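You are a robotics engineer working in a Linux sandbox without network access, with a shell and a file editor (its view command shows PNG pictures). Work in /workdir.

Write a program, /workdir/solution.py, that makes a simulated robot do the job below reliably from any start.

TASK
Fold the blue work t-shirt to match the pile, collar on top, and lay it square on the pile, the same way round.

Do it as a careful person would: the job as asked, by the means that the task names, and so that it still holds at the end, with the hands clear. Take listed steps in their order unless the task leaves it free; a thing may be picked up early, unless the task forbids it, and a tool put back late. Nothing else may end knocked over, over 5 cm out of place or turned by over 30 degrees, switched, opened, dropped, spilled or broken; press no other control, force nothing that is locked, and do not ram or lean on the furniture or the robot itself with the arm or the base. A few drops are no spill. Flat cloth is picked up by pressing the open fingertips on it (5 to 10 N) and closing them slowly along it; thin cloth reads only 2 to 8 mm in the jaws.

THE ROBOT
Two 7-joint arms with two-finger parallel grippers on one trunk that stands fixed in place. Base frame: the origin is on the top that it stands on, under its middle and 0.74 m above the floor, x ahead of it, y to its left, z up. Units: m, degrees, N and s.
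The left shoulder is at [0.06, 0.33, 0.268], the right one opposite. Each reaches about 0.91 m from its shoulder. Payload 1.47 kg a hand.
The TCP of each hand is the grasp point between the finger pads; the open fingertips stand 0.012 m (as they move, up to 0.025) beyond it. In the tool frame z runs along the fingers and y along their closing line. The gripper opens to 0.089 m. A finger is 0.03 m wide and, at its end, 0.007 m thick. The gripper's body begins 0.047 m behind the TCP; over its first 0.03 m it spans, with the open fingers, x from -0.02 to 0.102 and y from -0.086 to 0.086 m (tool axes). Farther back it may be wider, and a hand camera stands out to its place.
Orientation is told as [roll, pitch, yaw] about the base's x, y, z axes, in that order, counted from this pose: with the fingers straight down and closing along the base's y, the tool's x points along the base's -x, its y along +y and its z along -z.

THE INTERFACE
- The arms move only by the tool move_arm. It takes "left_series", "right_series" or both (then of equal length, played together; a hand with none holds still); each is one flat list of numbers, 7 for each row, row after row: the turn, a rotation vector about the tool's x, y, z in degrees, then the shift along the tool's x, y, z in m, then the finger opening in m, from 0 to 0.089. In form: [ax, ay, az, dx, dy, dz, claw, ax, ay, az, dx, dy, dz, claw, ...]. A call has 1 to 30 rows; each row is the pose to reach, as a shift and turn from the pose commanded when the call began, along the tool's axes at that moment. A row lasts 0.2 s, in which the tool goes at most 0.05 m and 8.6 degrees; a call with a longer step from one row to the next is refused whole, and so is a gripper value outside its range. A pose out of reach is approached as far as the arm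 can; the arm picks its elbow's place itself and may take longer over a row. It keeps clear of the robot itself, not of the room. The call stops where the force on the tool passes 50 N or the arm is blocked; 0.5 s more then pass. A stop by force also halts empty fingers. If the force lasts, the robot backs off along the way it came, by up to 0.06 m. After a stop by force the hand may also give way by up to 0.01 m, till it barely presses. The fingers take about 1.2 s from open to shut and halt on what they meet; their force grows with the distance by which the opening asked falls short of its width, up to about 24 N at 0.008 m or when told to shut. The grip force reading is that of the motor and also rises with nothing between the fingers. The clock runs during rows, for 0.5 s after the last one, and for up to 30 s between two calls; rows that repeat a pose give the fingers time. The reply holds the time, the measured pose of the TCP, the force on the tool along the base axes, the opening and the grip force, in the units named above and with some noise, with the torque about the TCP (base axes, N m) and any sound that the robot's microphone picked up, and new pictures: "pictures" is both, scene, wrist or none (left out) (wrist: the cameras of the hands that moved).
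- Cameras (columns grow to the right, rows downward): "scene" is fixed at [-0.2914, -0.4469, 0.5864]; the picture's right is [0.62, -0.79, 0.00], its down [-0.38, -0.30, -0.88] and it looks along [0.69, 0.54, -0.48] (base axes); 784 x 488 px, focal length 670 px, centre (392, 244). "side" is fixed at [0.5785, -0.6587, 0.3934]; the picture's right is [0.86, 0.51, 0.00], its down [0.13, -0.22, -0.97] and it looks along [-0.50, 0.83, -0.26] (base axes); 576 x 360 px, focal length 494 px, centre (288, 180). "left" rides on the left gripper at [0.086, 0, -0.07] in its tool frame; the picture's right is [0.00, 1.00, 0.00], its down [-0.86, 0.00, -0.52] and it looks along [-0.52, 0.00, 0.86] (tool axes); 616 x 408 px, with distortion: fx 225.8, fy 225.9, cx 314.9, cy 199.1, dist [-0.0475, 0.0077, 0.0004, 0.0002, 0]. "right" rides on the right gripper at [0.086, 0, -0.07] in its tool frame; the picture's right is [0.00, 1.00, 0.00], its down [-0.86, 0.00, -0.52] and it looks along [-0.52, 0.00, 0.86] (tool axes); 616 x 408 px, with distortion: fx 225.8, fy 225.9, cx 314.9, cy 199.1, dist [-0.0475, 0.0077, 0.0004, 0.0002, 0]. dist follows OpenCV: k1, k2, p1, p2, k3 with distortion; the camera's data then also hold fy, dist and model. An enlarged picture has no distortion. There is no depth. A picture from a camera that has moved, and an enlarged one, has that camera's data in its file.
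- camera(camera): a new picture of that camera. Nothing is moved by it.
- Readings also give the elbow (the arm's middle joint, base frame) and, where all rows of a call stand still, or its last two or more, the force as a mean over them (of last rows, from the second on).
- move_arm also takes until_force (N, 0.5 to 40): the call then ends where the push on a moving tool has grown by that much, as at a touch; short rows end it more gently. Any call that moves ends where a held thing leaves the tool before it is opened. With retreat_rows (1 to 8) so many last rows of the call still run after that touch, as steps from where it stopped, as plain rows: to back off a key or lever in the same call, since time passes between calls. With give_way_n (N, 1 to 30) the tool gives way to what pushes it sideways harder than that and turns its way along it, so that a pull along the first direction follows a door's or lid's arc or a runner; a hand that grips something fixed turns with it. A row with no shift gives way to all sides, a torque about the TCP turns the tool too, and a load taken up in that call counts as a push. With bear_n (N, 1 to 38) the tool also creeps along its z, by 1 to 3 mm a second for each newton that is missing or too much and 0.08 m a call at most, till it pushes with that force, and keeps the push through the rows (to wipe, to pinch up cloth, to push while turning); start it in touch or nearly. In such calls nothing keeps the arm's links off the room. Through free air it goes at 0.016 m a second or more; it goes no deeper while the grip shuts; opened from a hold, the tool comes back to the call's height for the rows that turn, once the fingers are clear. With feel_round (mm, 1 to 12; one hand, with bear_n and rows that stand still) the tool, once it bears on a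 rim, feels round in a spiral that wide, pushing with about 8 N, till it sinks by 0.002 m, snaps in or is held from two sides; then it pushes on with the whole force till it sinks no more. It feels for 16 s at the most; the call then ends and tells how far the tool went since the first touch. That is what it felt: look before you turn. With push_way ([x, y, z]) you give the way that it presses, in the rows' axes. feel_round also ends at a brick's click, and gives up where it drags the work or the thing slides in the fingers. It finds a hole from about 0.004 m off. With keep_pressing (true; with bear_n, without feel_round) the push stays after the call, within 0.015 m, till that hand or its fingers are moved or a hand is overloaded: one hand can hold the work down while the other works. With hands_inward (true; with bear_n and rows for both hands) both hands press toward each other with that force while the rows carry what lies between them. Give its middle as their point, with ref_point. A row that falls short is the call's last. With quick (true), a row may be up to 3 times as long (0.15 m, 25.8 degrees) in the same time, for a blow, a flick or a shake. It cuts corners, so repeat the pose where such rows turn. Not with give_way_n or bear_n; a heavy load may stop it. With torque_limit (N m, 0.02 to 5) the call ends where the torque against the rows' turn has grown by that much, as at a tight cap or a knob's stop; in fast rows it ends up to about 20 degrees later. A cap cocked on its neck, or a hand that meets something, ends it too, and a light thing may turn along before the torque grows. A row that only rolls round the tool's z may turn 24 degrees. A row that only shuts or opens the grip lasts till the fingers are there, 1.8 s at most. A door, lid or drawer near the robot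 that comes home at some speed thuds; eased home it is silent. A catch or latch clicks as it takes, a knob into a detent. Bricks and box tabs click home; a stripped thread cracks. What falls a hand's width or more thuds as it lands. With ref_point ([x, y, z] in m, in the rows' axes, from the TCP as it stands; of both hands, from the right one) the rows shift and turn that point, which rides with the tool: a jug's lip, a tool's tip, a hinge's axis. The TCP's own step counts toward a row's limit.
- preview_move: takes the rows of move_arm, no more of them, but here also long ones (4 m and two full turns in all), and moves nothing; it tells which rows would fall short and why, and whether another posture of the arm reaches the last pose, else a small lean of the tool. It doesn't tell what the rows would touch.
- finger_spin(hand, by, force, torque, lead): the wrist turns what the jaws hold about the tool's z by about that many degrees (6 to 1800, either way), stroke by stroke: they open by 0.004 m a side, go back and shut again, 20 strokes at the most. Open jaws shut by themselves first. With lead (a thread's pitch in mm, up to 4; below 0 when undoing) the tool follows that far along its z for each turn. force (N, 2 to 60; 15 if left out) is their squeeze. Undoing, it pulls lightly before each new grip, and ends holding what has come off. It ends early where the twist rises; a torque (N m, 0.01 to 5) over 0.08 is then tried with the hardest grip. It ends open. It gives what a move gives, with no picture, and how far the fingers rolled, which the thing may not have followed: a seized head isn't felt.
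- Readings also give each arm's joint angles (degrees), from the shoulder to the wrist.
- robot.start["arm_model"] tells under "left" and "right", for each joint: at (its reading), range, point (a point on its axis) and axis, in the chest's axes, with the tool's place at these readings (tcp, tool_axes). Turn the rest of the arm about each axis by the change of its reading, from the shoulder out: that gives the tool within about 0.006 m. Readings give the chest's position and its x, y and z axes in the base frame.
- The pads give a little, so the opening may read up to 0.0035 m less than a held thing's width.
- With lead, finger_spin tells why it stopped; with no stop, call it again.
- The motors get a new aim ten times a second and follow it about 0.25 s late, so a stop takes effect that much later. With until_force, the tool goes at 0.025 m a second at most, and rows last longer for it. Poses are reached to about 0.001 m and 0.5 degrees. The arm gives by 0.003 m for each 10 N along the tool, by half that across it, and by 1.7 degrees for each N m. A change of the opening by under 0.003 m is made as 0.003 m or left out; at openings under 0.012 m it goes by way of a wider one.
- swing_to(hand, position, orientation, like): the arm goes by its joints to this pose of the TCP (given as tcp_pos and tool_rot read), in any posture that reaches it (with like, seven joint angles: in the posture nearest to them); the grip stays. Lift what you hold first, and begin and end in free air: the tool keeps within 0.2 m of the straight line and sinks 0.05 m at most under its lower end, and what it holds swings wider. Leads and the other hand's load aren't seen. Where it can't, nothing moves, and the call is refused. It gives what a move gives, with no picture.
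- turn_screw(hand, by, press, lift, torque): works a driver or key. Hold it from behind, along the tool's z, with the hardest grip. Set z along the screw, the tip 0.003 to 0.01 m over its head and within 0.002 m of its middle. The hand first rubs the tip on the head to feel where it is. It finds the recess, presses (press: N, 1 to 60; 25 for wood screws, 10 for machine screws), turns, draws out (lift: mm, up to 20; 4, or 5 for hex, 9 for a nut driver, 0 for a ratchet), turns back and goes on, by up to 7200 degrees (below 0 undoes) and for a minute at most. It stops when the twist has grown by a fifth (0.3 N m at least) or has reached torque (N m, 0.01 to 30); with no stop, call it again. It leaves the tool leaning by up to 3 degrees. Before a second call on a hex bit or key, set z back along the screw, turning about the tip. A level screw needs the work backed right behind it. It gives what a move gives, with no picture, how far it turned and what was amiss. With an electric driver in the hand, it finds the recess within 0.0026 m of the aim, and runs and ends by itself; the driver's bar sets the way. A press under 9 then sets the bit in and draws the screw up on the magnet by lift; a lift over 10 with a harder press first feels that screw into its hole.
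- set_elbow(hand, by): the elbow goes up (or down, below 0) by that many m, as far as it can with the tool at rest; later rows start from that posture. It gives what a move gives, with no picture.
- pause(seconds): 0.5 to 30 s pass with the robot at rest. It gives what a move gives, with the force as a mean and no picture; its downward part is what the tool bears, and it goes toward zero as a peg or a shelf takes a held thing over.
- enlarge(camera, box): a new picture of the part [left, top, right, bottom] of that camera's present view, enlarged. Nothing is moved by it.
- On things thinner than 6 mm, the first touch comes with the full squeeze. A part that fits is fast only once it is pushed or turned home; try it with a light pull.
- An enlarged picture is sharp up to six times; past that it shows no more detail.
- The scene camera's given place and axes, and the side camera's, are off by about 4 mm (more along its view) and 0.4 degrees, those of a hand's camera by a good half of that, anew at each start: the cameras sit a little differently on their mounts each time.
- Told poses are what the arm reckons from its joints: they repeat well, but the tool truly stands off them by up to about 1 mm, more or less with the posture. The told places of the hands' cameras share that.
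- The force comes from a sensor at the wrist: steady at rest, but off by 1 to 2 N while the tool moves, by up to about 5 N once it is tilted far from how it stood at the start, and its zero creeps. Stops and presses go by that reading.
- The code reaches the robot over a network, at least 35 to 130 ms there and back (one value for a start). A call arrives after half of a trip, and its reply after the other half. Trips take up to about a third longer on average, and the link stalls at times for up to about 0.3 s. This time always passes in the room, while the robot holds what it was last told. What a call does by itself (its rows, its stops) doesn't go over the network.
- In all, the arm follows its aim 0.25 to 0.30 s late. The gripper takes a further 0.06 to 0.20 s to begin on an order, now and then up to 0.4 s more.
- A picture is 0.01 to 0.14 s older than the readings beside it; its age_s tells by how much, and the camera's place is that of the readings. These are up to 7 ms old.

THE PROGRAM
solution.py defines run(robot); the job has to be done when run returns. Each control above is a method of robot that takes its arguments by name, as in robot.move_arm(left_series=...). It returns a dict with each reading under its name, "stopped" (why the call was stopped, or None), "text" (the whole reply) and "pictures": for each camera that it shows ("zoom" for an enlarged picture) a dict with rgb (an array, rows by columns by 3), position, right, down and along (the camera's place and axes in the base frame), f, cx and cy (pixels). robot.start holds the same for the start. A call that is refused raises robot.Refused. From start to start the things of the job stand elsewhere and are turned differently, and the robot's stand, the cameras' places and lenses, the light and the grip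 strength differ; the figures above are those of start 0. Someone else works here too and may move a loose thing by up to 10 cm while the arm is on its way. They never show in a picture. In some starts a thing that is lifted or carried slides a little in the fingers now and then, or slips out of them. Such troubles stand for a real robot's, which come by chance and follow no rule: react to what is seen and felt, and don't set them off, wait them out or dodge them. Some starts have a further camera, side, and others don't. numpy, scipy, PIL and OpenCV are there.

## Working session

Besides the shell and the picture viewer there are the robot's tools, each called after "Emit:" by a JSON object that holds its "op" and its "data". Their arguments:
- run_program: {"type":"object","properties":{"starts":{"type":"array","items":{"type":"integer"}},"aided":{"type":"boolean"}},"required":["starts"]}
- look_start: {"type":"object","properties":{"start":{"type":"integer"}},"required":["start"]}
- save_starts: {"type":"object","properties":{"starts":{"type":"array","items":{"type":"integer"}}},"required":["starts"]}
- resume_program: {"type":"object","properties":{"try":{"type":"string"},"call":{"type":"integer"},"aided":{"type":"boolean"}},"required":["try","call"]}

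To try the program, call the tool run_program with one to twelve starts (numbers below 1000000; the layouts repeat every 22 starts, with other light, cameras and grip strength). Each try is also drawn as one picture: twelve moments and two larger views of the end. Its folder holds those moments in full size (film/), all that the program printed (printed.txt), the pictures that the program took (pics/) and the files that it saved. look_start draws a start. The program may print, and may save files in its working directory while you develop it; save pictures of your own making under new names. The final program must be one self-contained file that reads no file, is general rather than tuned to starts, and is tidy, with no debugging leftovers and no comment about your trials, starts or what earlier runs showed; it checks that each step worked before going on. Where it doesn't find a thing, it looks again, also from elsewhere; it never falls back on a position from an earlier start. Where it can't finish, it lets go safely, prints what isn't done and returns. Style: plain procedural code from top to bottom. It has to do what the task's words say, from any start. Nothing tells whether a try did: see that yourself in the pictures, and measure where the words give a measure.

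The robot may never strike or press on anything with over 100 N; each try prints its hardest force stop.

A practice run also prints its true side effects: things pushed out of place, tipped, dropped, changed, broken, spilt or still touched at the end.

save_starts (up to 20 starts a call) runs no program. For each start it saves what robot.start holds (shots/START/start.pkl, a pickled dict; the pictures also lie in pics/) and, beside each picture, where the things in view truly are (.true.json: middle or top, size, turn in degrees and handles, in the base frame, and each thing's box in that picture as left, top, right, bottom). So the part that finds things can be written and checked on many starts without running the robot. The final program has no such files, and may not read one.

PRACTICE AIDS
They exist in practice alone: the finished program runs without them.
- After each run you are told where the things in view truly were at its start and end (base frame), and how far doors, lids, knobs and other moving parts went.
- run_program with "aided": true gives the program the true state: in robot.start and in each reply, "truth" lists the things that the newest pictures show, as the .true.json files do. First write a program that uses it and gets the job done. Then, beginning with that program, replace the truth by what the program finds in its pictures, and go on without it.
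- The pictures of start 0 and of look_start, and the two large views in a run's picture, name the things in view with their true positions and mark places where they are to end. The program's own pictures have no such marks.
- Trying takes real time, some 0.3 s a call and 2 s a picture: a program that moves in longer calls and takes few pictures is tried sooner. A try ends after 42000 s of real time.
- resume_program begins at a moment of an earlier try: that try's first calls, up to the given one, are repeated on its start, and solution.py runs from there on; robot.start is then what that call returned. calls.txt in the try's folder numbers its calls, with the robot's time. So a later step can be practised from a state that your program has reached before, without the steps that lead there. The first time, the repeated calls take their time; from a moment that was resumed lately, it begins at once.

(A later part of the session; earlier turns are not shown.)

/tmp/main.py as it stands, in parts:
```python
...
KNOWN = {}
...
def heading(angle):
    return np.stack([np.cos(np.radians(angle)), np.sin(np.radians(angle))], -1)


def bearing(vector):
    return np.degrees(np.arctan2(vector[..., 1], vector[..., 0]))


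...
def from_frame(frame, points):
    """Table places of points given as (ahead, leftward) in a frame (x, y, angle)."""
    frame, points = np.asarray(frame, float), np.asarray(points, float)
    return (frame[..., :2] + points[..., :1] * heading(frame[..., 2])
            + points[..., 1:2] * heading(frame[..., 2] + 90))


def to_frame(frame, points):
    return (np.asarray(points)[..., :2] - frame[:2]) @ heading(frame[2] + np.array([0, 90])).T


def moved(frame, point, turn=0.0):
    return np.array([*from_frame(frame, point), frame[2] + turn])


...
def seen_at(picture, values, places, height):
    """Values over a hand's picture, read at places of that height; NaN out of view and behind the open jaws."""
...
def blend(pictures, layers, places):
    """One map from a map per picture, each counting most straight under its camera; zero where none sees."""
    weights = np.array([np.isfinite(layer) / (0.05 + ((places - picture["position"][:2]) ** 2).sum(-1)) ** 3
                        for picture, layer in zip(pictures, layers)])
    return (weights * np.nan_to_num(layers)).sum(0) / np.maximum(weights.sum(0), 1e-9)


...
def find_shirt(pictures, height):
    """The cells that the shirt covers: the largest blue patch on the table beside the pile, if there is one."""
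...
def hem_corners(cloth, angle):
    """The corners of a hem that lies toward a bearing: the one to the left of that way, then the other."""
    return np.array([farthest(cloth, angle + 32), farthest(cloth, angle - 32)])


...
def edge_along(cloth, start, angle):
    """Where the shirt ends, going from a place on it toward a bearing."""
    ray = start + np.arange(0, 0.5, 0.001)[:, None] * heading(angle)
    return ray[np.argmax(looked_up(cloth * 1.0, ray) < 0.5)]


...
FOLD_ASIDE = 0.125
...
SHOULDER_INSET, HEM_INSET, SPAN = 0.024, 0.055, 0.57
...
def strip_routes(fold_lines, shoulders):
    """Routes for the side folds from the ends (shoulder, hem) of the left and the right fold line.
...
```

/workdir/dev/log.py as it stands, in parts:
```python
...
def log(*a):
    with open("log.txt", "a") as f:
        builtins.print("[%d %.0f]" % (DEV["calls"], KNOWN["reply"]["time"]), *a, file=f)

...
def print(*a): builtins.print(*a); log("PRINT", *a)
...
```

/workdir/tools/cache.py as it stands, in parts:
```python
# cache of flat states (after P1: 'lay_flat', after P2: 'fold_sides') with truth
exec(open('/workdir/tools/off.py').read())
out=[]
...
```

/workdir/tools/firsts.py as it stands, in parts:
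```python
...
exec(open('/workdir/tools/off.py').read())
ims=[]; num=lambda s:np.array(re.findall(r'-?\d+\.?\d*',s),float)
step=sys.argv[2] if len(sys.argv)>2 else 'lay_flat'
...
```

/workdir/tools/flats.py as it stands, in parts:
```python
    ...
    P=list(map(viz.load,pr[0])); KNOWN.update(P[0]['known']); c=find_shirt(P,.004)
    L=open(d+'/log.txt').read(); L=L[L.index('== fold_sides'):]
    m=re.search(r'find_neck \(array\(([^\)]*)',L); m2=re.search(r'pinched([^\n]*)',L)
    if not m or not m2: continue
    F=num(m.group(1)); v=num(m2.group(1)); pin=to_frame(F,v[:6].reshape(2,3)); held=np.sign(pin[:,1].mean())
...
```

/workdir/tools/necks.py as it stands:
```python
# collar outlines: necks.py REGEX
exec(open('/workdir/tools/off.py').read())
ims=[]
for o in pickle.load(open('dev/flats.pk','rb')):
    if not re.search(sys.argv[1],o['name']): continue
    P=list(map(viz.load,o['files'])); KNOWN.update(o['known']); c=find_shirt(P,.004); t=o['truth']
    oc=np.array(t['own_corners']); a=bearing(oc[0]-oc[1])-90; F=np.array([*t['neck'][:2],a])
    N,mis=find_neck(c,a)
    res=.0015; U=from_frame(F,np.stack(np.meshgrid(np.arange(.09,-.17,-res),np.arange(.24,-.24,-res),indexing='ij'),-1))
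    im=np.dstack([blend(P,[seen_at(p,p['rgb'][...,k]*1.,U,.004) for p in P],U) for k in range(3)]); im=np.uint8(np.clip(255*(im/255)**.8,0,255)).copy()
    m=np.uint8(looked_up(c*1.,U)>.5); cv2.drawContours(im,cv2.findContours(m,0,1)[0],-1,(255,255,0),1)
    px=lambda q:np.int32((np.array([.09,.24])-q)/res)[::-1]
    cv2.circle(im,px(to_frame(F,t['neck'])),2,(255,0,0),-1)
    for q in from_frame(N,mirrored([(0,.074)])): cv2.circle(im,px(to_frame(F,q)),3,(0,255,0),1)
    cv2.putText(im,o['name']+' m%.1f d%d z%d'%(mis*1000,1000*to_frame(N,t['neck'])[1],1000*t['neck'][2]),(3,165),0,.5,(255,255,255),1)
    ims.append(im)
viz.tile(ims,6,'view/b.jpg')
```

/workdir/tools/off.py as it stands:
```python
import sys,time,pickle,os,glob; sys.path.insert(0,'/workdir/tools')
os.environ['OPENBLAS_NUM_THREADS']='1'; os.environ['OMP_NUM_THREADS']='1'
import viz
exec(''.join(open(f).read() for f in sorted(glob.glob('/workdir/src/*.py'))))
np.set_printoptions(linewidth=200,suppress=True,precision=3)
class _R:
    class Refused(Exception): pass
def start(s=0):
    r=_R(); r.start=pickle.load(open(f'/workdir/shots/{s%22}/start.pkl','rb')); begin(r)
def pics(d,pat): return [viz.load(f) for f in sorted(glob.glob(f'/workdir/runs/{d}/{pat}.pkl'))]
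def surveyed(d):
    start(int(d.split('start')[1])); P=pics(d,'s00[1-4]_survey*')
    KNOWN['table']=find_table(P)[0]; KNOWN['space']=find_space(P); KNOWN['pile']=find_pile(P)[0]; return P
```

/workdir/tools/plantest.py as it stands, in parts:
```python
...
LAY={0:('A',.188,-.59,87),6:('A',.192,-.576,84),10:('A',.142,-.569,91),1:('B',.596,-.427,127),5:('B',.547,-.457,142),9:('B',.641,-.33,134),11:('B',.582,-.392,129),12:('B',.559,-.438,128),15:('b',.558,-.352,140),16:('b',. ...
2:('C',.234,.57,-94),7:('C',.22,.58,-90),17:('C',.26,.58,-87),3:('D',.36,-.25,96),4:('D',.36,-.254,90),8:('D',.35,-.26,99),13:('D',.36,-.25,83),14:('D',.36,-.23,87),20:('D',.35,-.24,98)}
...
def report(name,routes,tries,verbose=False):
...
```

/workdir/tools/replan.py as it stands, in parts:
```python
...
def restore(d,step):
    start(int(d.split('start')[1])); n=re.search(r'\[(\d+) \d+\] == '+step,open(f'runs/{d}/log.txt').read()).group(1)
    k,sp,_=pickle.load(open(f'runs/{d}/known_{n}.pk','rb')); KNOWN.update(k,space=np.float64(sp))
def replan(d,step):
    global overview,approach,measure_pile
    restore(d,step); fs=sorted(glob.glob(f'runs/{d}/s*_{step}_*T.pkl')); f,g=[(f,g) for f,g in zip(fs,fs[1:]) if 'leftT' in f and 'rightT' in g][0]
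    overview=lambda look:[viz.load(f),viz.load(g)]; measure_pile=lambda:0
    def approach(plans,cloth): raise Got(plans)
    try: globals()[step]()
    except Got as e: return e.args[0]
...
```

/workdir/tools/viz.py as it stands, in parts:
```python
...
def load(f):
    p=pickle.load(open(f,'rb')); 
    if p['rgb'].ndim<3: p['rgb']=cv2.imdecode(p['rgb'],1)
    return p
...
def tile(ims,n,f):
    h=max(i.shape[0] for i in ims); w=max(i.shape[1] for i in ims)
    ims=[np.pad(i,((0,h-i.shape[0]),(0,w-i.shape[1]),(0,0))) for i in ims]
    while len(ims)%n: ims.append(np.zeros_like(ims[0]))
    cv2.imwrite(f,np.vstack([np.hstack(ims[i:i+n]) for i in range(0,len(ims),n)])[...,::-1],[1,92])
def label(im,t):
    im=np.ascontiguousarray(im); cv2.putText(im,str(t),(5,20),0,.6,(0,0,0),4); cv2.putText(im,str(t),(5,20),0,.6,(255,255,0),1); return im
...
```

View /workdir/view/b.jpg

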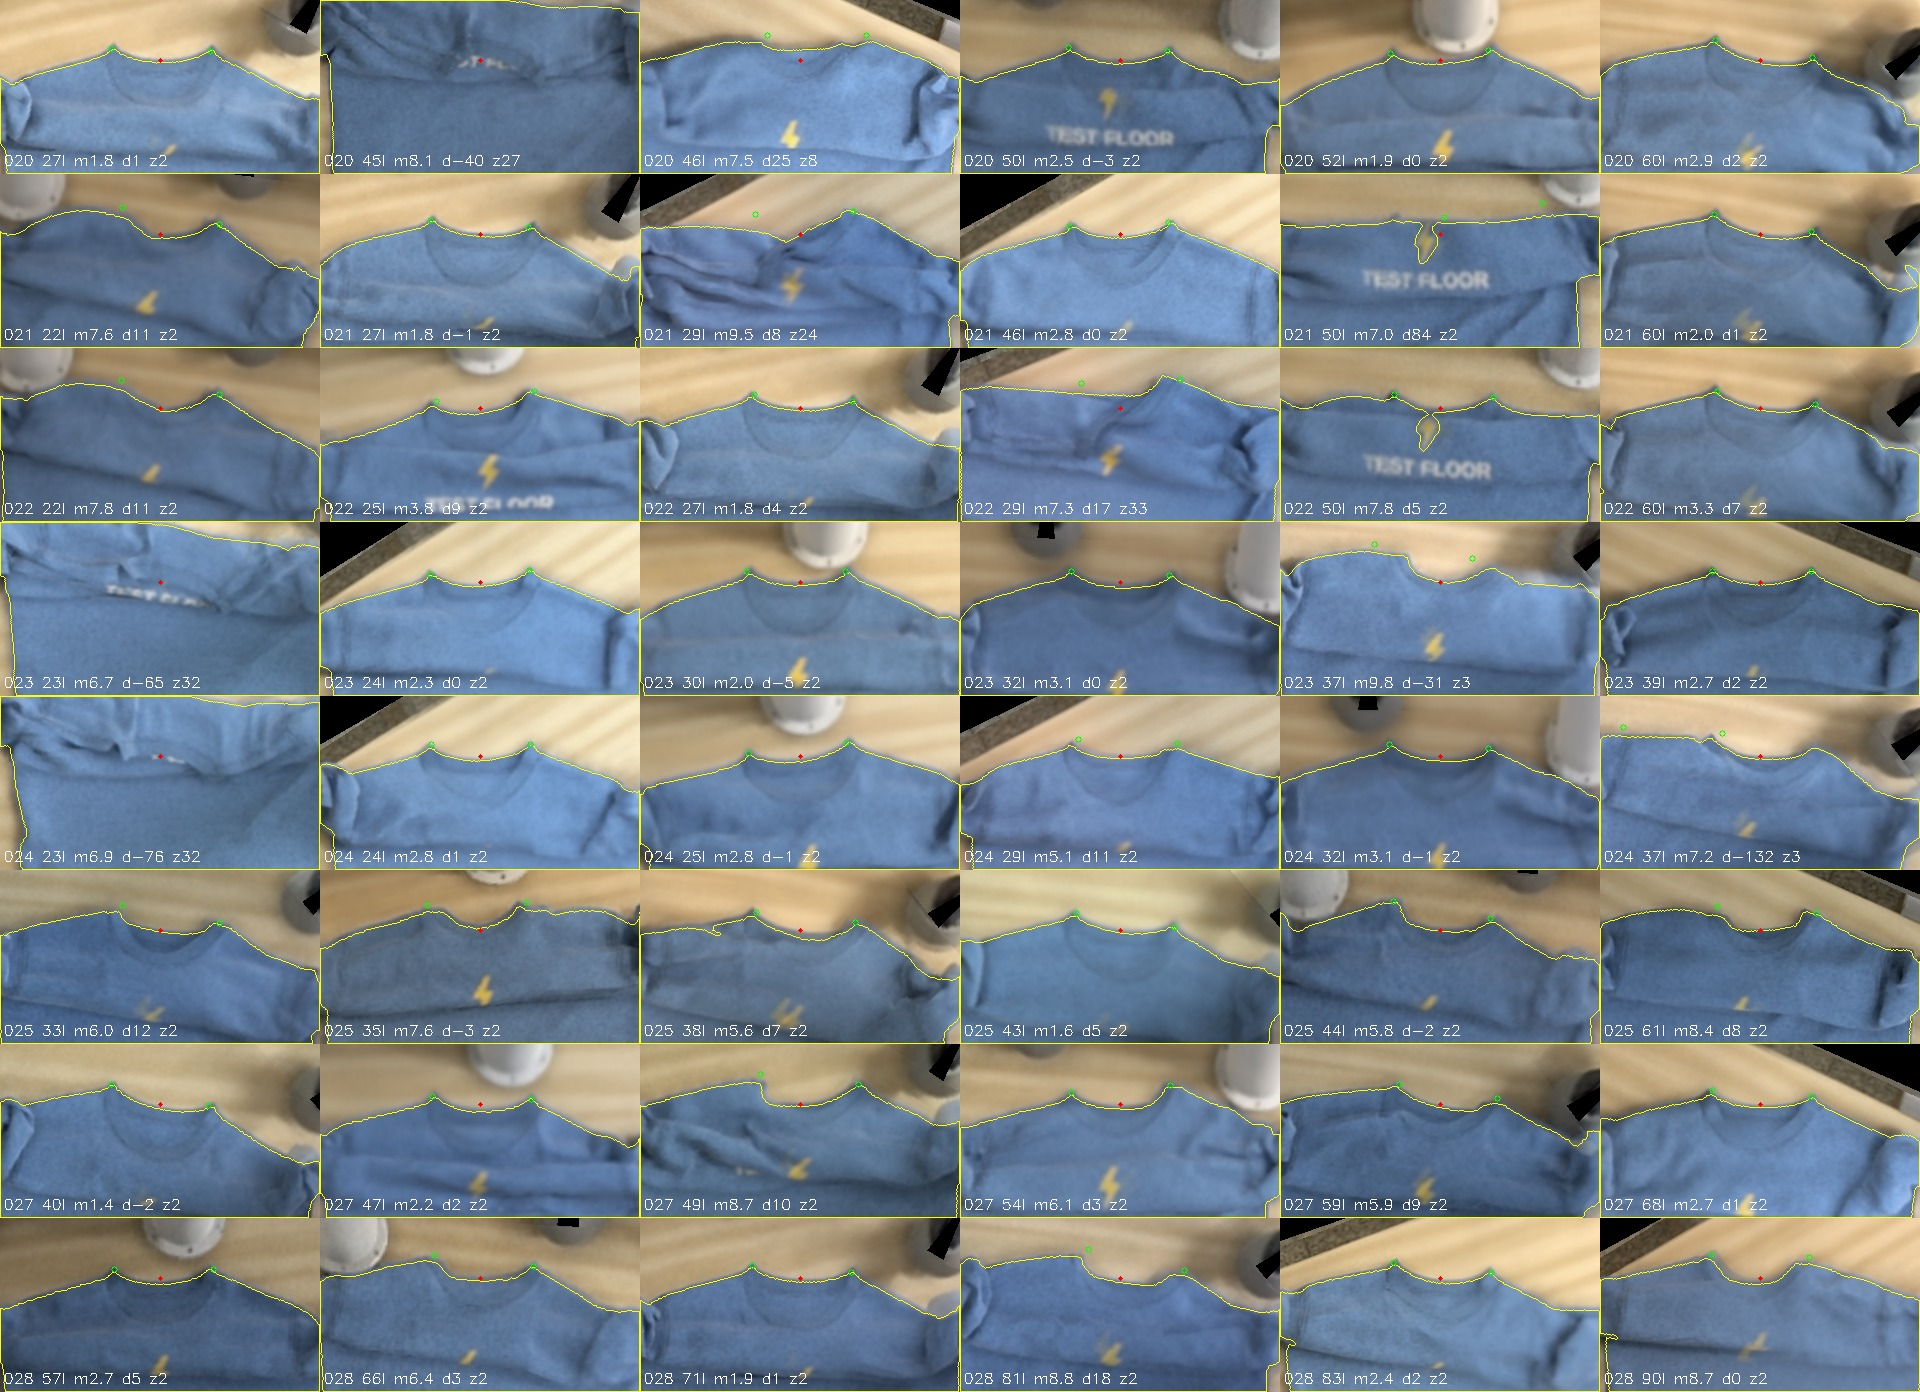

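```bash
cd /workdir && cat > tools/cuffs.py <<'E'
# the shirt at the start with the first pinches
exec(open('/workdir/tools/off.py').read())
ims=[]; num=lambda s:np.array(re.findall(r'-?\d+\.?\d*',s),float)
ds=sorted(sum([glob.glob('runs/'+a) for a in sys.argv[1].split(',')],[]),key=lambda d:(int(d.split('start')[1])%22,d))
for d in ds:
    fs=sorted(glob.glob(d+'/s*open_hem_*T.pkl')); pr=[(f,g) for f,g in zip(fs,fs[1:]) if 'leftT' in f and 'rightT' in g]
    if not pr: continue
    P=list(map(viz.load,pr[0])); KNOWN.update(P[0]['known']); c=find_shirt(P,.012)
    t=[t for p in P for t in p['truth'] or [] if t['name'].startswith('blue')][0]
    oc=np.array(t['own_corners']); a=bearing(oc[3]-oc[2])-90; F=np.array([*oc[2:,:2].mean(0),a])
    L=open(d+'/log.txt').read(); v=num(re.search(r'pinched([^\n]*)',L).group(1)); pin=to_frame(F,v[:6].reshape(2,3))
    m=re.search(r'taut[^\n]*w (\[[^\]]*)',L); w=num(m.group(1)) if m else [0,0]
    res=.0027; U=from_frame(F,np.stack(np.meshgrid(np.arange(.22,-.3,-res),np.arange(.4,-.4,-res),indexing='ij'),-1))
    im=np.dstack([blend(P,[seen_at(p,p['rgb'][...,k]*1.,U,.008) for p in P],U) for k in range(3)]); im=np.uint8(np.clip(255*(im/255)**.8,0,255)).copy()
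    px=lambda q:np.int32((np.array([.22,.4])-q)/res)[::-1]
    for k,Q in enumerate(t['own_corners']+[t['neck']]): q=px(to_frame(F,Q)); cv2.circle(im,q,2,(255,0,0),-1); cv2.putText(im,'0123N'[k],q+[3,0],0,.4,(255,0,0),1)
    for q,a,b in zip(pin,v[6:],w): cv2.circle(im,px(q),4,(0,255,0),1); cv2.putText(im,'%.1f/%.1f'%(a,b),(5 if q[1]>0 else 220,185),0,.5,(255,255,255),1)
    s=int(d.split('start')[1]); ims.append(viz.label(im,d[5:].replace('_start',' ')+' L%d'%(s%22)))
viz.tile(ims,6,'view/b.jpg')
E
python3 tools/cuffs.py '022*,023*,024*,025*,027*,028*'
```

```text
(no output)
```

View /workdir/view/b.jpg

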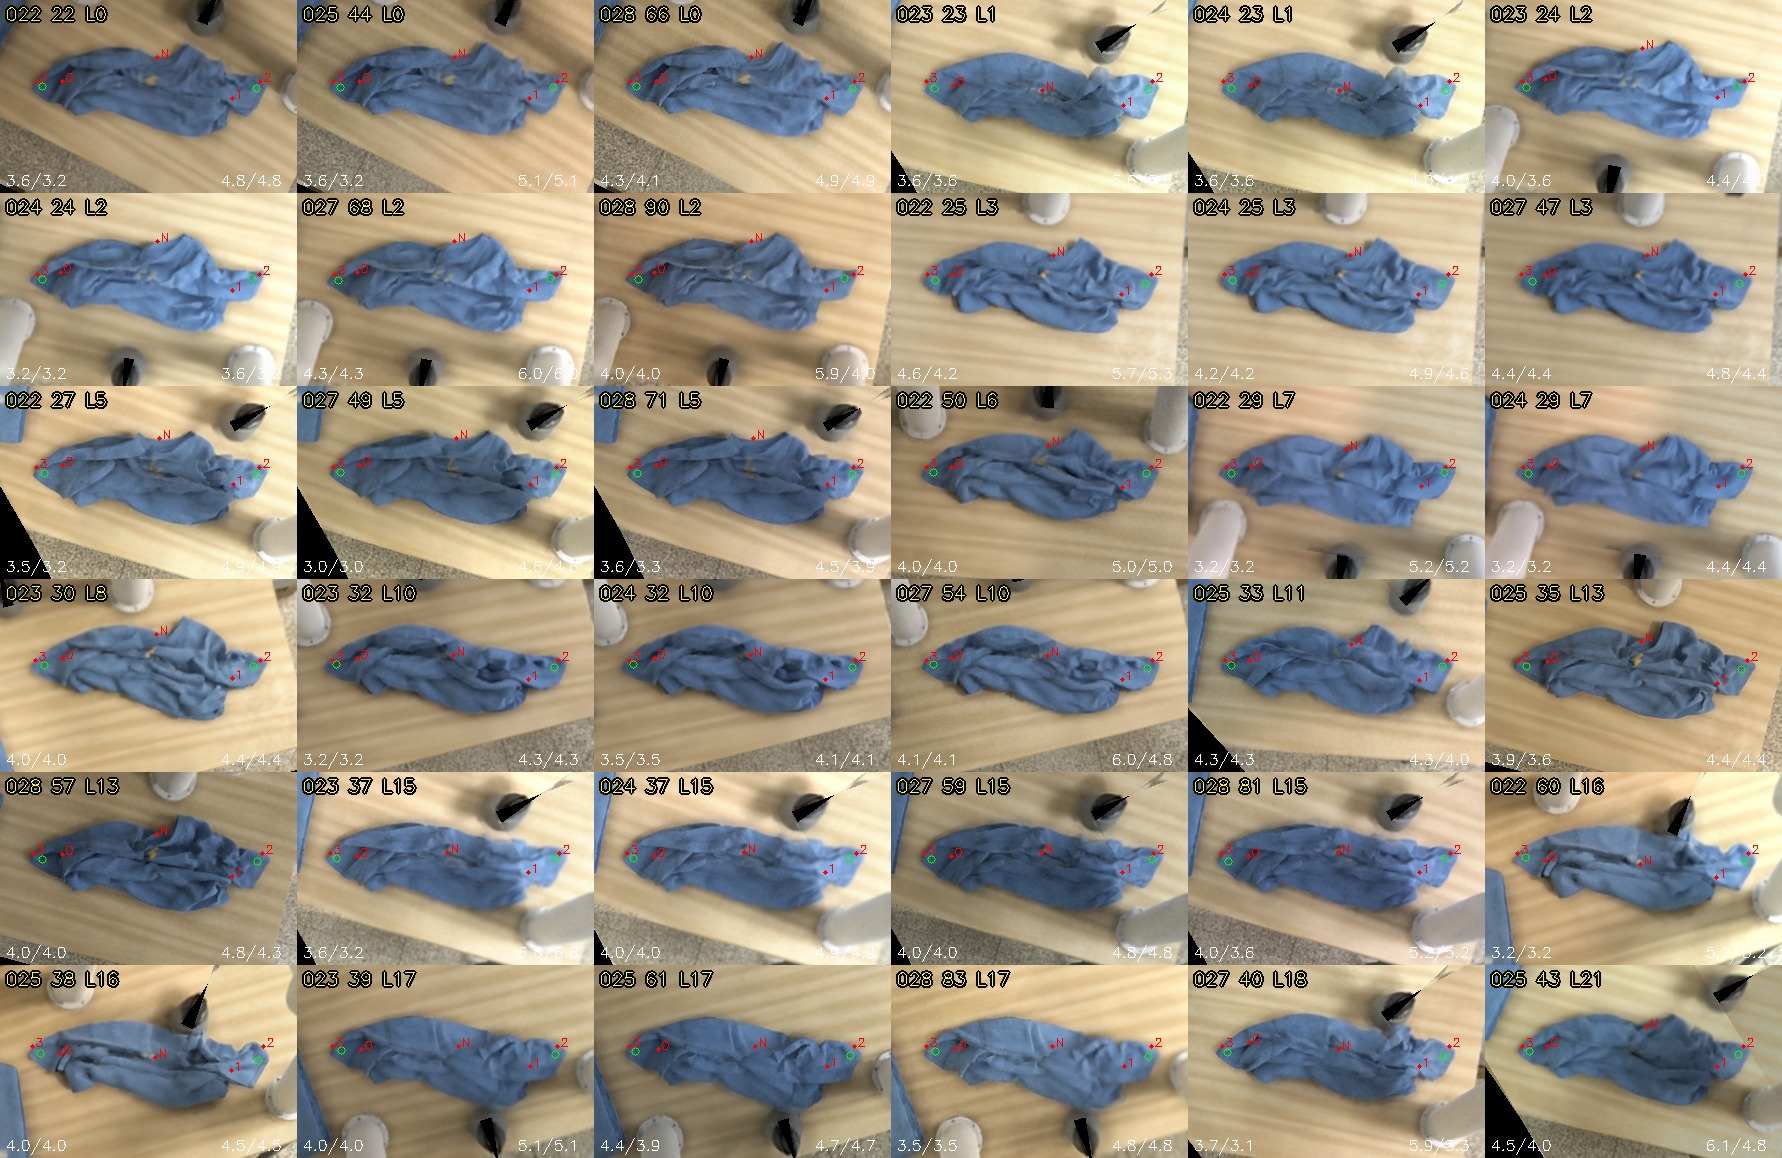

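```bash
cd /workdir && cat tools/hangs.py; ls runs/028_start66 runs/027_start49 | grep open_hem; for d in runs/02[578]*; do echo $d $(ls $d | grep -c 'open_hem.*side'); done; sed -n '/== open_hem/,/== lay_flat/p' runs/028_start66/log.txt | cut -c1-200
```

```text
# crops of the fixed cameras' snaps round the hanging shirt: hangs.py RUNS PATTERN [size] [cols]
exec(open('/workdir/tools/off.py').read())
ims=[]; S=int(sys.argv[3]) if len(sys.argv)>3 else 300; R=float(sys.argv[5]) if len(sys.argv)>5 else .27
for d in sorted(sum([glob.glob('runs/'+p) for p in sys.argv[1].split(',')],[])):
    for f in sorted(glob.glob(d+'/s*.pkl')):
        if not re.search(sys.argv[2],f): continue
        p=viz.load(f); t=[t for t in p['truth'] or [] if t['name'].startswith('blue')]
        if not t: continue
        c=np.array(t[0].get('centre') or t[0].get('center') or t[0]['pos']); u,v=viz.project(p,c); h=p['f']*R/((c-p['position'])@p['along'])
        M=np.array([[S/2/h,0,S/2-u*S/2/h],[0,S/2/h,S/2-v*S/2/h]]); im=np.uint8(255*(cv2.warpAffine(p['rgb'],M,(S,S),flags=cv2.INTER_CUBIC)/255)**.7).copy()
        for k,Q in enumerate(t[0]['own_corners']+[t[0]['neck']]):
            q=np.int32(M@[*viz.project(p,np.array(Q)),1]); cv2.circle(im,q,2,(255,0,0),-1); cv2.putText(im,'0123N'[k],q+[3,0],0,.4,(255,0,0),1)
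        ims.append(viz.label(im,d[5:].replace('_start',' ')+' '+' '.join(f[:-4].split('_')[-2:])))
viz.tile(ims,int(sys.argv[4]) if len(sys.argv)>4 else 6,'view/c.jpg')
s006_open_hem_leftT.pkl
s007_open_hem_rightT.pkl
s008_open_hem_left.pkl
s009_open_hem_right.pkl
s010_open_hem_z56_scene.pkl
s011_open_hem_z56_side.pkl
s012_open_hem_z21_scene.pkl
s013_open_hem_z21_side.pkl
s006_open_hem_leftT.pkl
s007_open_hem_rightT.pkl
s008_open_hem_left.pkl
s009_open_hem_right.pkl
s010_open_hem_z55_scene.pkl
s011_open_hem_z55_side.pkl
runs/025_start33 2
runs/025_start35 1
runs/025_start38 2
runs/025_start43 1
runs/025_start44 2
runs/025_start61 1
runs/027_start40 1
runs/027_start47 1
runs/027_start49 2
runs/027_start54 1
runs/027_start59 2
runs/027_start68 2
runs/028_start57 6
runs/028_start66 1
runs/028_start71 1
runs/028_start81 4
runs/028_start83 1
runs/028_start90 2
[12 24] == open_hem () wall 25
[13 29]  at [0.379 0.24  0.525] [ 0.38  -0.24   0.527] err [0.001 0.002] dq [0. 1.] w [88.7 88.7] F [0. 0.]
[17 33]   far_ends [[ 0.11   0.211] [ 0.364 -0.308]]
[17 33]  plans 9 20.1s [27, 27, 29, 29] price 13 0.0 [ 0.182  0.116  0.182 -0.364]
[20 66]  at [0.11  0.214 0.126] [ 0.365 -0.308  0.127] err [0.002 0.001] dq [6. 1.] w [88.7 88.7] F [0. 0.]
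[21 66]   !! preview_move every row is in reach 
[21 66]   shortfall 0.0
[24 68]  at [0.109 0.215 0.007] [ 0.364 -0.309  0.008] err [0.    0.001] dq [11.  1.] w [45.2 44.4] F [0. 0.]
[25 76]  pinched [0.108 0.215 0.007] [ 0.365 -0.309  0.003] [4.9 4.3]
[26 78]  at [0.166 0.188 0.128] [ 0.389 -0.347  0.126] err [0.002 0.004] dq [7. 1.] w [4.9 4.3] F [0. 0.]
[27 81]  at [0.447 0.142 0.557] [ 0.455 -0.399  0.559] err [0.001 0.001] dq [5. 1.] w [4.9 4.1] F [2. 2.]
[28 85]  taut 0.550 -> 0.651 lean [37. 28.] w [4.9 4.1] dF [0.5 0.4]
[31 89]  at [0.188 0.158 0.209] [ 0.183 -0.402  0.208] err [0.001 0.003] dq [1. 0.] w [4.9 4.1] F [1. 1.]
[32 90]  at [0.181 0.118 0.08 ] [ 0.176 -0.364  0.081] err [0.001 0.001] dq [1. 0.] w [4.9 4.1] F [0. 1.]
[34 93]  at [0.182 0.115 0.178] [ 0.179 -0.365  0.176] err [0.    0.001] dq [1. 0.] w [34.8 35.1] F [0. 1.]
[34 93]    -> open_hem None
[34 93] == lay_flat () wall 513
```

```bash
cd /workdir && python3 tools/hangs.py '023_start23,022_start50,025_start33,025_start44,027_start49,027_start59,027_start68,028_start90,028_start66' 's01[0-4]_open_hem_z' 330 6 .38
```

```text
(no output)
```

View /workdir/view/c.jpg

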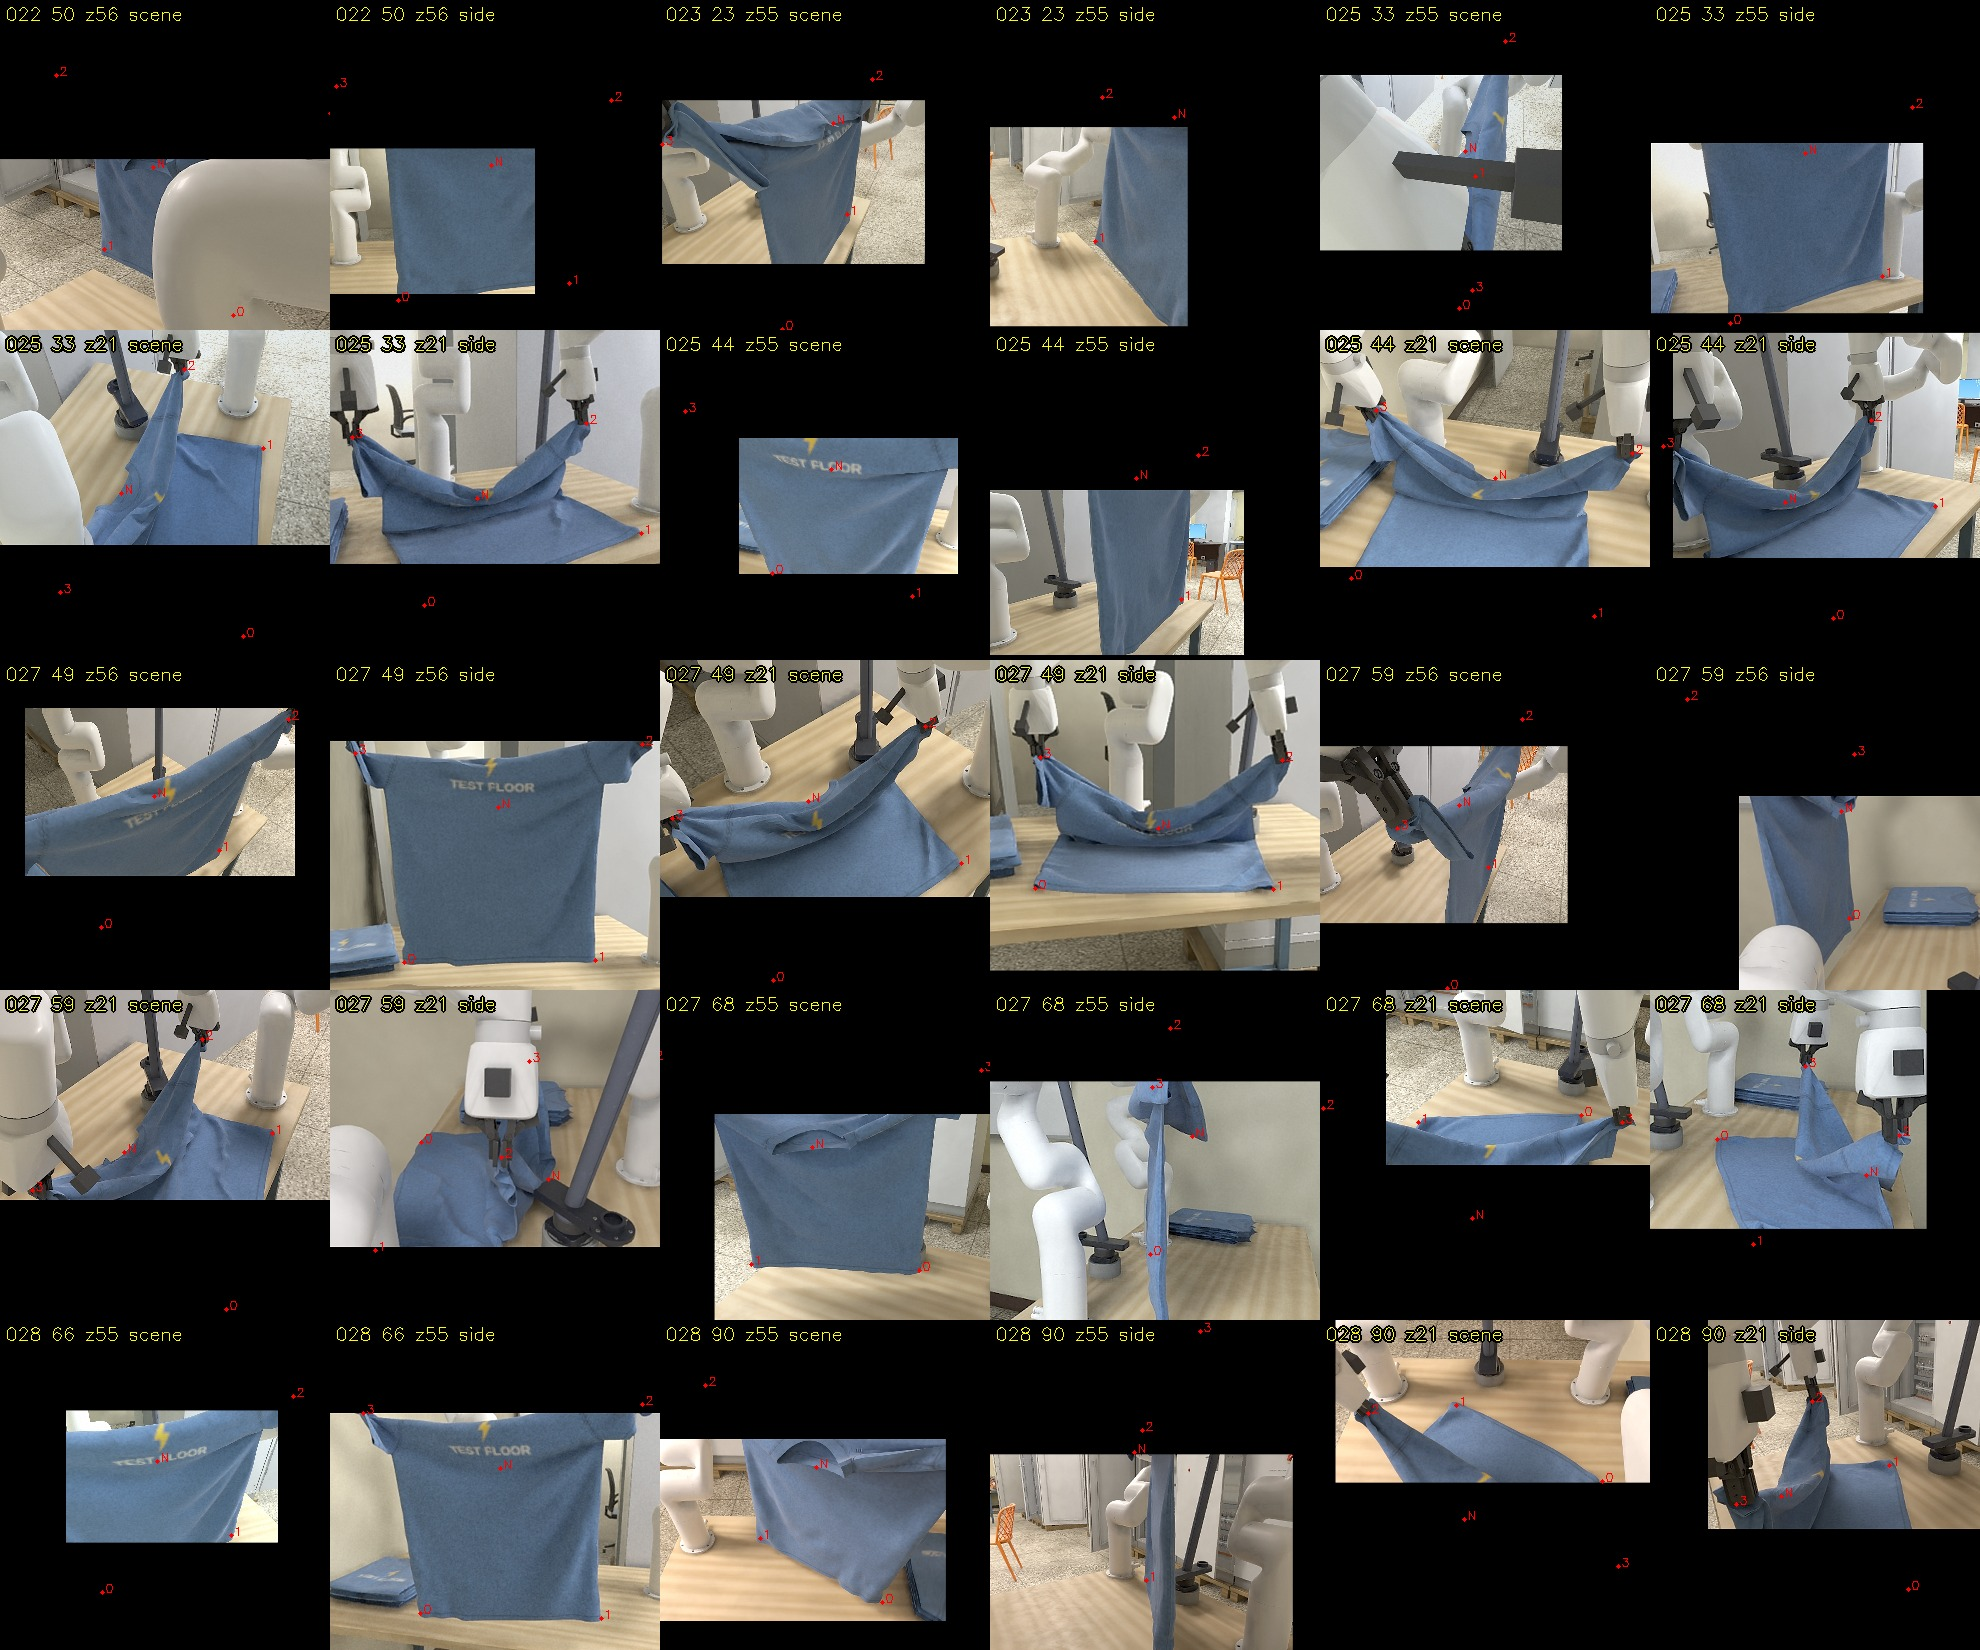

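```bash
cd /workdir && cat > tools/p3from1.py <<'E'
# can the side fold be planned from the state after the first lay?  p3from1.py 027/49 ...
import sys; A=sys.argv[1:]
exec(open('/workdir/tools/replan.py').read())
for a in A:
    d=a.replace('/','_start'); restore(d,'lay_flat'); fs=sorted(glob.glob(f'runs/{d}/s*_lay_flat_*T.pkl')); P=[viz.load(f) for f in fs[:2]]
    cloth=find_shirt(P,.004); corners=hem_corners(cloth,KNOWN['hem']); collar=bearing(corners[0]-corners[1])+90
    t=[t for p in P for t in p['truth'] or [] if t['name'].startswith('blue')][0]; neck=moved(np.array([*t['neck'][:2],collar]),(.018,0))
    waist=(*(corners.mean(0)+.055*heading(collar)),collar)
    lines=[np.array([edge_along(cloth,from_frame(neck,(-0.1,0.94*aside)),neck[2])-SHOULDER_INSET*heading(neck[2]),edge_along(cloth,from_frame(waist,(0,aside)),collar+180)+HEM_INSET*heading(collar)]) for aside in (FOLD_ASIDE,-FOLD_ASIDE)]
    s=int(d.split('start')[1])%22; print(d,LAY[s][0],s,'neck',neck,'len',[np.linalg.norm(l[0]-l[1]).round(3) for l in lines],flush=True)
    R=strip_routes(lines,(.3,.31))
    for w,n in ((.3,'left '),(.31,'right')): report(n,[r for r in R if r['shoulder']==w],20)
E
(python3 tools/p3from1.py 028/66 027/54 022/50 028/71 025/33 027/40 > /tmp/a1.txt 2>&1 &) ; timeout 570 python3 tools/p3from1.py 027/59 025/38 028/90 028/83 027/47 028/57 > /tmp/a2.txt 2>&1; cat /tmp/a1.txt /tmp/a2.txt | cut -c1-250
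```

```text
028_start66 A 0 neck [  0.088  -0.127 183.687] len [np.float64(0.293), np.float64(0.258)]
  left  16s [39, 39, 40, 41] price 14 [ 0.352 -0.1    0.   ] err 0.000 dq 2 hard 0.0 0.307 0.052 body 0.017 arms 0.029 Rlean@2:11
  right 16s [29, 29, 30, 30] price 14 [   0.352   -0.1   -180.   ] err 0.000 dq 1 hard 0.0 0.116 0.097 body 0.020 arms 0.023 Rlean@2:3
027_start54 A 10 neck [  0.099   0.124 181.84 ] len [np.float64(0.269), np.float64(0.267)]
  left  16s [27, 29, 30, 30] price 15 [  0.358  -0.088 180.   ] err 0.000 dq 3 hard 0.0 0.312 0.101 body 0.024 arms 0.037 
  right 16s [38, 38, 48, 52] price 15 [ 0.358 -0.088  0.   ] err 0.000 dq 1 hard 0.0 0.309 0.062 body 0.016 arms 0.023 Llean@2:10
022_start50 A 6 neck [  0.144   0.125 183.802] len [np.float64(0.25), np.float64(0.214)]
  left  16s [27, 27, 28, 28] price 15 [  0.358  -0.1   180.   ] err 0.000 dq 3 hard 0.0 0.297 0.119 body 0.034 arms 0.023 
  right 16s [31, 32, 34, 36] price 15 [ 0.358 -0.1    0.   ] err 0.000 dq 1 hard 0.0 0.299 0.036 body 0.017 arms 0.027 Llean@2:4
028_start71 B 5 neck [  0.135  -0.165 210.981] len [np.float64(0.296), np.float64(0.27)]
  left  16s [47, 49, 51, 57] price 29 [ 0.388  0.068 45.   ] err 0.000 dq 3 hard 0.0 0.302 0.144 body 0.019 arms 0.087 
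  right 16s [55, 57, 59, 63] price 29 [   0.388    0.068 -135.   ] err 0.002 dq 1 hard 0.0 0.387 0.222 body 0.017 arms 0.027 Rlean@2:6 Rlean@2:3
025_start33 B 11 neck [  0.192  -0.132 229.676] len [np.float64(0.288), np.float64(0.251)]
  left  16s [42, 43, 44, 46] price 27 [  0.286  -0.016 215.   ] err 0.001 dq 3 hard 0.0 0.296 0.225 body 0.015 arms 0.020 
  right 16s [55, 59, 61, 62] price 27 [   0.346    0.038 -125.   ] err 0.002 dq 5 hard 0.0 0.385 0.216 body 0.010 arms 0.017 Rlean@2:4 Rlean@2:3
027_start40 B 18 neck [  0.177  -0.167 228.396] len [np.float64(0.293), np.float64(0.239)]
  left  15s [29, 31, 31, 31] price 15 [ 0.304 -0.034 35.   ] err 0.000 dq 0 hard 0.0 0.291 0.143 body 0.045 arms 0.097 
  right 16s [46, 50, 51, 53] price 15 [   0.304   -0.034 -145.   ] err 0.001 dq 11 hard 0.0 0.271 0.212 body 0.013 arms 0.028 Rlean@2:3 Rlean@2:2
027_start59 b 15 neck [  0.155  -0.145 231.09 ] len [np.float64(0.305), np.float64(0.267)]
  left  16s [56, 56, 57, 59] price 38 [ 0.25  -0.178 -5.   ] err 0.001 dq 5 hard 0.0 0.263 0.096 body 0.017 arms 0.065 
  right 54s [187, 189, 189, 191] price 68 [   0.232   -0.022 -160.   ] err 0.004 dq 7 hard 0.2 0.389 0.283 body -0.002 arms 0.021 Rstand18@1:18 Rlean@1:14 Rlean@1:8 Rtip@1:7
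025_start38 b 16 neck [  0.175  -0.122 231.417] len [np.float64(0.249), np.float64(0.23)]
  left  16s [55, 60, 64, 69] price 36 [ 0.334  0.05  40.   ] err 0.001 dq 1 hard 0.0 0.291 0.253 body 0.015 arms 0.050 Llean@9:3
  right 54s [91, 91, 94, 95] price 36 [   0.334    0.05  -140.   ] err 0.002 dq 3 hard 0.0 0.351 0.264 body 0.005 arms 0.015 Rstand18@2:9 Rlean@2:6 Rlean@2:4 Rstand22@1:3
028_start90 C 2 neck [  0.507  -0.055 -31.61 ] len [np.float64(0.241), np.float64(0.231)]
  left  15s [18, 19, 19, 19] price 9 [0.406 0.074 0.   ] err 0.000 dq 1 hard 0.0 0.337 0.070 body 0.105 arms 0.019 
  right 16s [19, 19, 19, 22] price 9 [   0.406    0.074 -180.   ] err 0.000 dq 0 hard 0.0 0.113 0.047 body 0.069 arms 0.048 
028_start83 C 17 neck [  0.526  -0.014 -20.702] len [np.float64(0.238), np.float64(0.211)]
  left  15s [21, 21, 21, 23] price 11 [  0.358   0.08  155.   ] err 0.000 dq 2 hard 0.0 0.306 0.201 body 0.055 arms 0.028 
  right 16s [21, 21, 23, 24] price 11 [   0.406    0.08  -180.   ] err 0.000 dq 0 hard 0.0 0.110 0.045 body 0.080 arms 0.027 
027_start47 D 3 neck [  0.133   0.284 176.014] len [np.float64(0.286), np.float64(0.269)]
  left  15s [23, 23, 24, 41] price 16 [  0.352   0.254 -20.   ] err 0.000 dq 1 hard 0.0 0.038 0.112 body 0.084 arms 0.040 
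  right 51s [69, 72, 77, 122] price 16 [   0.352    0.254 -200.   ] err 0.004 dq 4 hard 0.0 0.078 0.107 body 0.020 arms 0.020 Rlevel@1:33 Rtip@2:7
028_start57 D 13 neck [  0.131   0.283 169.864] len [np.float64(0.279), np.float64(0.275)]
  left  16s [22, 22, 23, 42] price 15 [  0.352   0.248 -20.   ] err 0.000 dq 1 hard 0.0 0.036 0.106 body 0.081 arms 0.034 
  right 17s [42, 50, 78, 83] price 15 [   0.352    0.248 -200.   ] err 0.003 dq 2 hard 0.0 0.043 0.102 body 0.024 arms 0.023 Rlevel@1:15 Rtip@1:3
```

```bash
cd /workdir && cat > tools/p1.py <<'E'
# true neck, hem corners and cuffs during the first lay, in the frame of the hands' last places
exec(open('/workdir/tools/off.py').read())
num=lambda s:np.array(re.findall(r'-?\d+\.?\d*',s),float); last=float(sys.argv[2])
for d in sorted(sum([glob.glob('runs/'+a) for a in sys.argv[1].split(',')],[])):
    L=open(d+'/log.txt').read(); v=num(re.search(r'price \d+ ([^\n]*)',L).group(1)); F=moved(np.array([*v[1:5].reshape(2,2).mean(0),v[0]+180]),(-last,0))
    fs=sorted(glob.glob(d+'/s01[0-6]_open_hem_z*scene.pkl'))+[f for f in sorted(glob.glob(d+'/s0[12]*leftT.pkl'))][:1]
    out=[]
    for f in fs:
        t=[t for t in pickle.load(open(f,'rb'))['truth'] or [] if t['name'].startswith('blue')]
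        if not t: continue
        q=lambda Q:np.int32(1000*np.r_[to_frame(F,Q),Q[2]]); t=t[0]
        out.append('%s N%s'%(f.split('_')[-2],q(t['neck']))+(' hem%s%s'%(q(t['own_corners'][0]),q(t['own_corners'][1])) if 'z2' not in f else ''))
    print(d[5:].replace('_start',' '),*out)
E
python3 tools/p1.py '025*,027*,028*' .23
```

```text
025 33 z55 N[  5  -7 416] hem[-58 205  50][ -37 -258   70] z21 N[302  -6  19] flat N[304  -7   2] hem[-46 206   2][  -9 -263    3]
025 35 z55 N[ -7 -16 398] hem[-51 219  70][ -55 -243   58] flat N[283 -11   2] hem[-21 233   2][ -47 -245    2]
025 38 z55 N[ 12 -10 409] hem[-66 199  68][ -30 -262   89] z21 N[283 -13   6] flat N[288 -14   2] hem[-35 183   2][  24 -267    2]
025 43 z55 N[ 24  -8 421] hem[-54 210  58][ -30 -253   77] flat N[318  -4   2] hem[-36 219   2][   0 -251    2]
025 44 z55 N[ 10  -7 432] hem[-56 206  52][ -30 -258   73] z21 N[298   1  28] flat N[299  -1   2] hem[-46 211   2][  -2 -254    2]
025 61 z55 N[ 21   0 419] hem[-38 214  36][ -36 -247   65] flat N[286  -3   2] hem[-39 221   2][  -7 -247    2]
027 40 z55 N[ 27  -9 418] hem[-43 198  56][ -32 -265   82] flat N[320  -2   2] hem[-43 182   7][  25 -265    3]
027 47 z55 N[  1  -5 401] hem[-57 211  58][ -59 -250   67] flat N[316  -1   2] hem[-43 225   2][ -34 -247    2]
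027 49 z56 N[ 16   0 427] hem[-64 225  59][ -33 -239   62] z21 N[299   4  26] flat N[304   4   2] hem[-40 220   2][ -20 -239    2]
027 54 z55 N[ -4 -14 399] hem[-63 227  68][ -56 -235   73] flat N[301 -14   2] hem[-40 231   2][ -27 -239    2]
027 59 z56 N[ 24  -8 415] hem[-59 208  51][ -25 -251   68] z21 N[304  -6   6] flat N[314  -7   2] hem[-62 193 -22][  -2 -254    2]
027 68 z55 N[ 48 -10 423] hem[-35 220  52][ -23 -247   70] z21 N[307 -10  11] flat N[310 -10   2] hem[-26 222   2][  20 -253    2]
028 57 z56 N[  7  -6 416] hem[-66 214  60][ -53 -248   62] flat N[315  -1   2] hem[-39 228   2][ -38 -246    3]
028 66 z55 N[  8  -2 423] hem[-61 204  51][ -32 -261   76] flat N[306   2   2] hem[-52 210   2][ -16 -260    2]
028 71 z56 N[ 25   0 421] hem[-64 231  60][ -35 -233   57] flat N[324   1   2] hem[-29 216   4][ -26 -236    2]
028 81 z55 N[  6   0 401] hem[-53 220  43][ -30 -235   45] z21 N[292  -2  13] flat N[299   0   2] hem[-62 203 -36][ -11 -231    3]
028 83 z55 N[ 19   3 424] hem[-26 194  45][ -20 -268   82] flat N[289   5   2] hem[-25 184   7][   7 -262    2]
028 90 z55 N[ 18  -6 468] hem[-21 215  62][ -37 -245   64] z21 N[268 -11  45] flat N[284  -8   2] hem[  2 226   2][  -1 -247    1]
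```

```bash
cd /workdir
python3 tools/necks.py 'f$|81f1'
```

```text
(no output)
```

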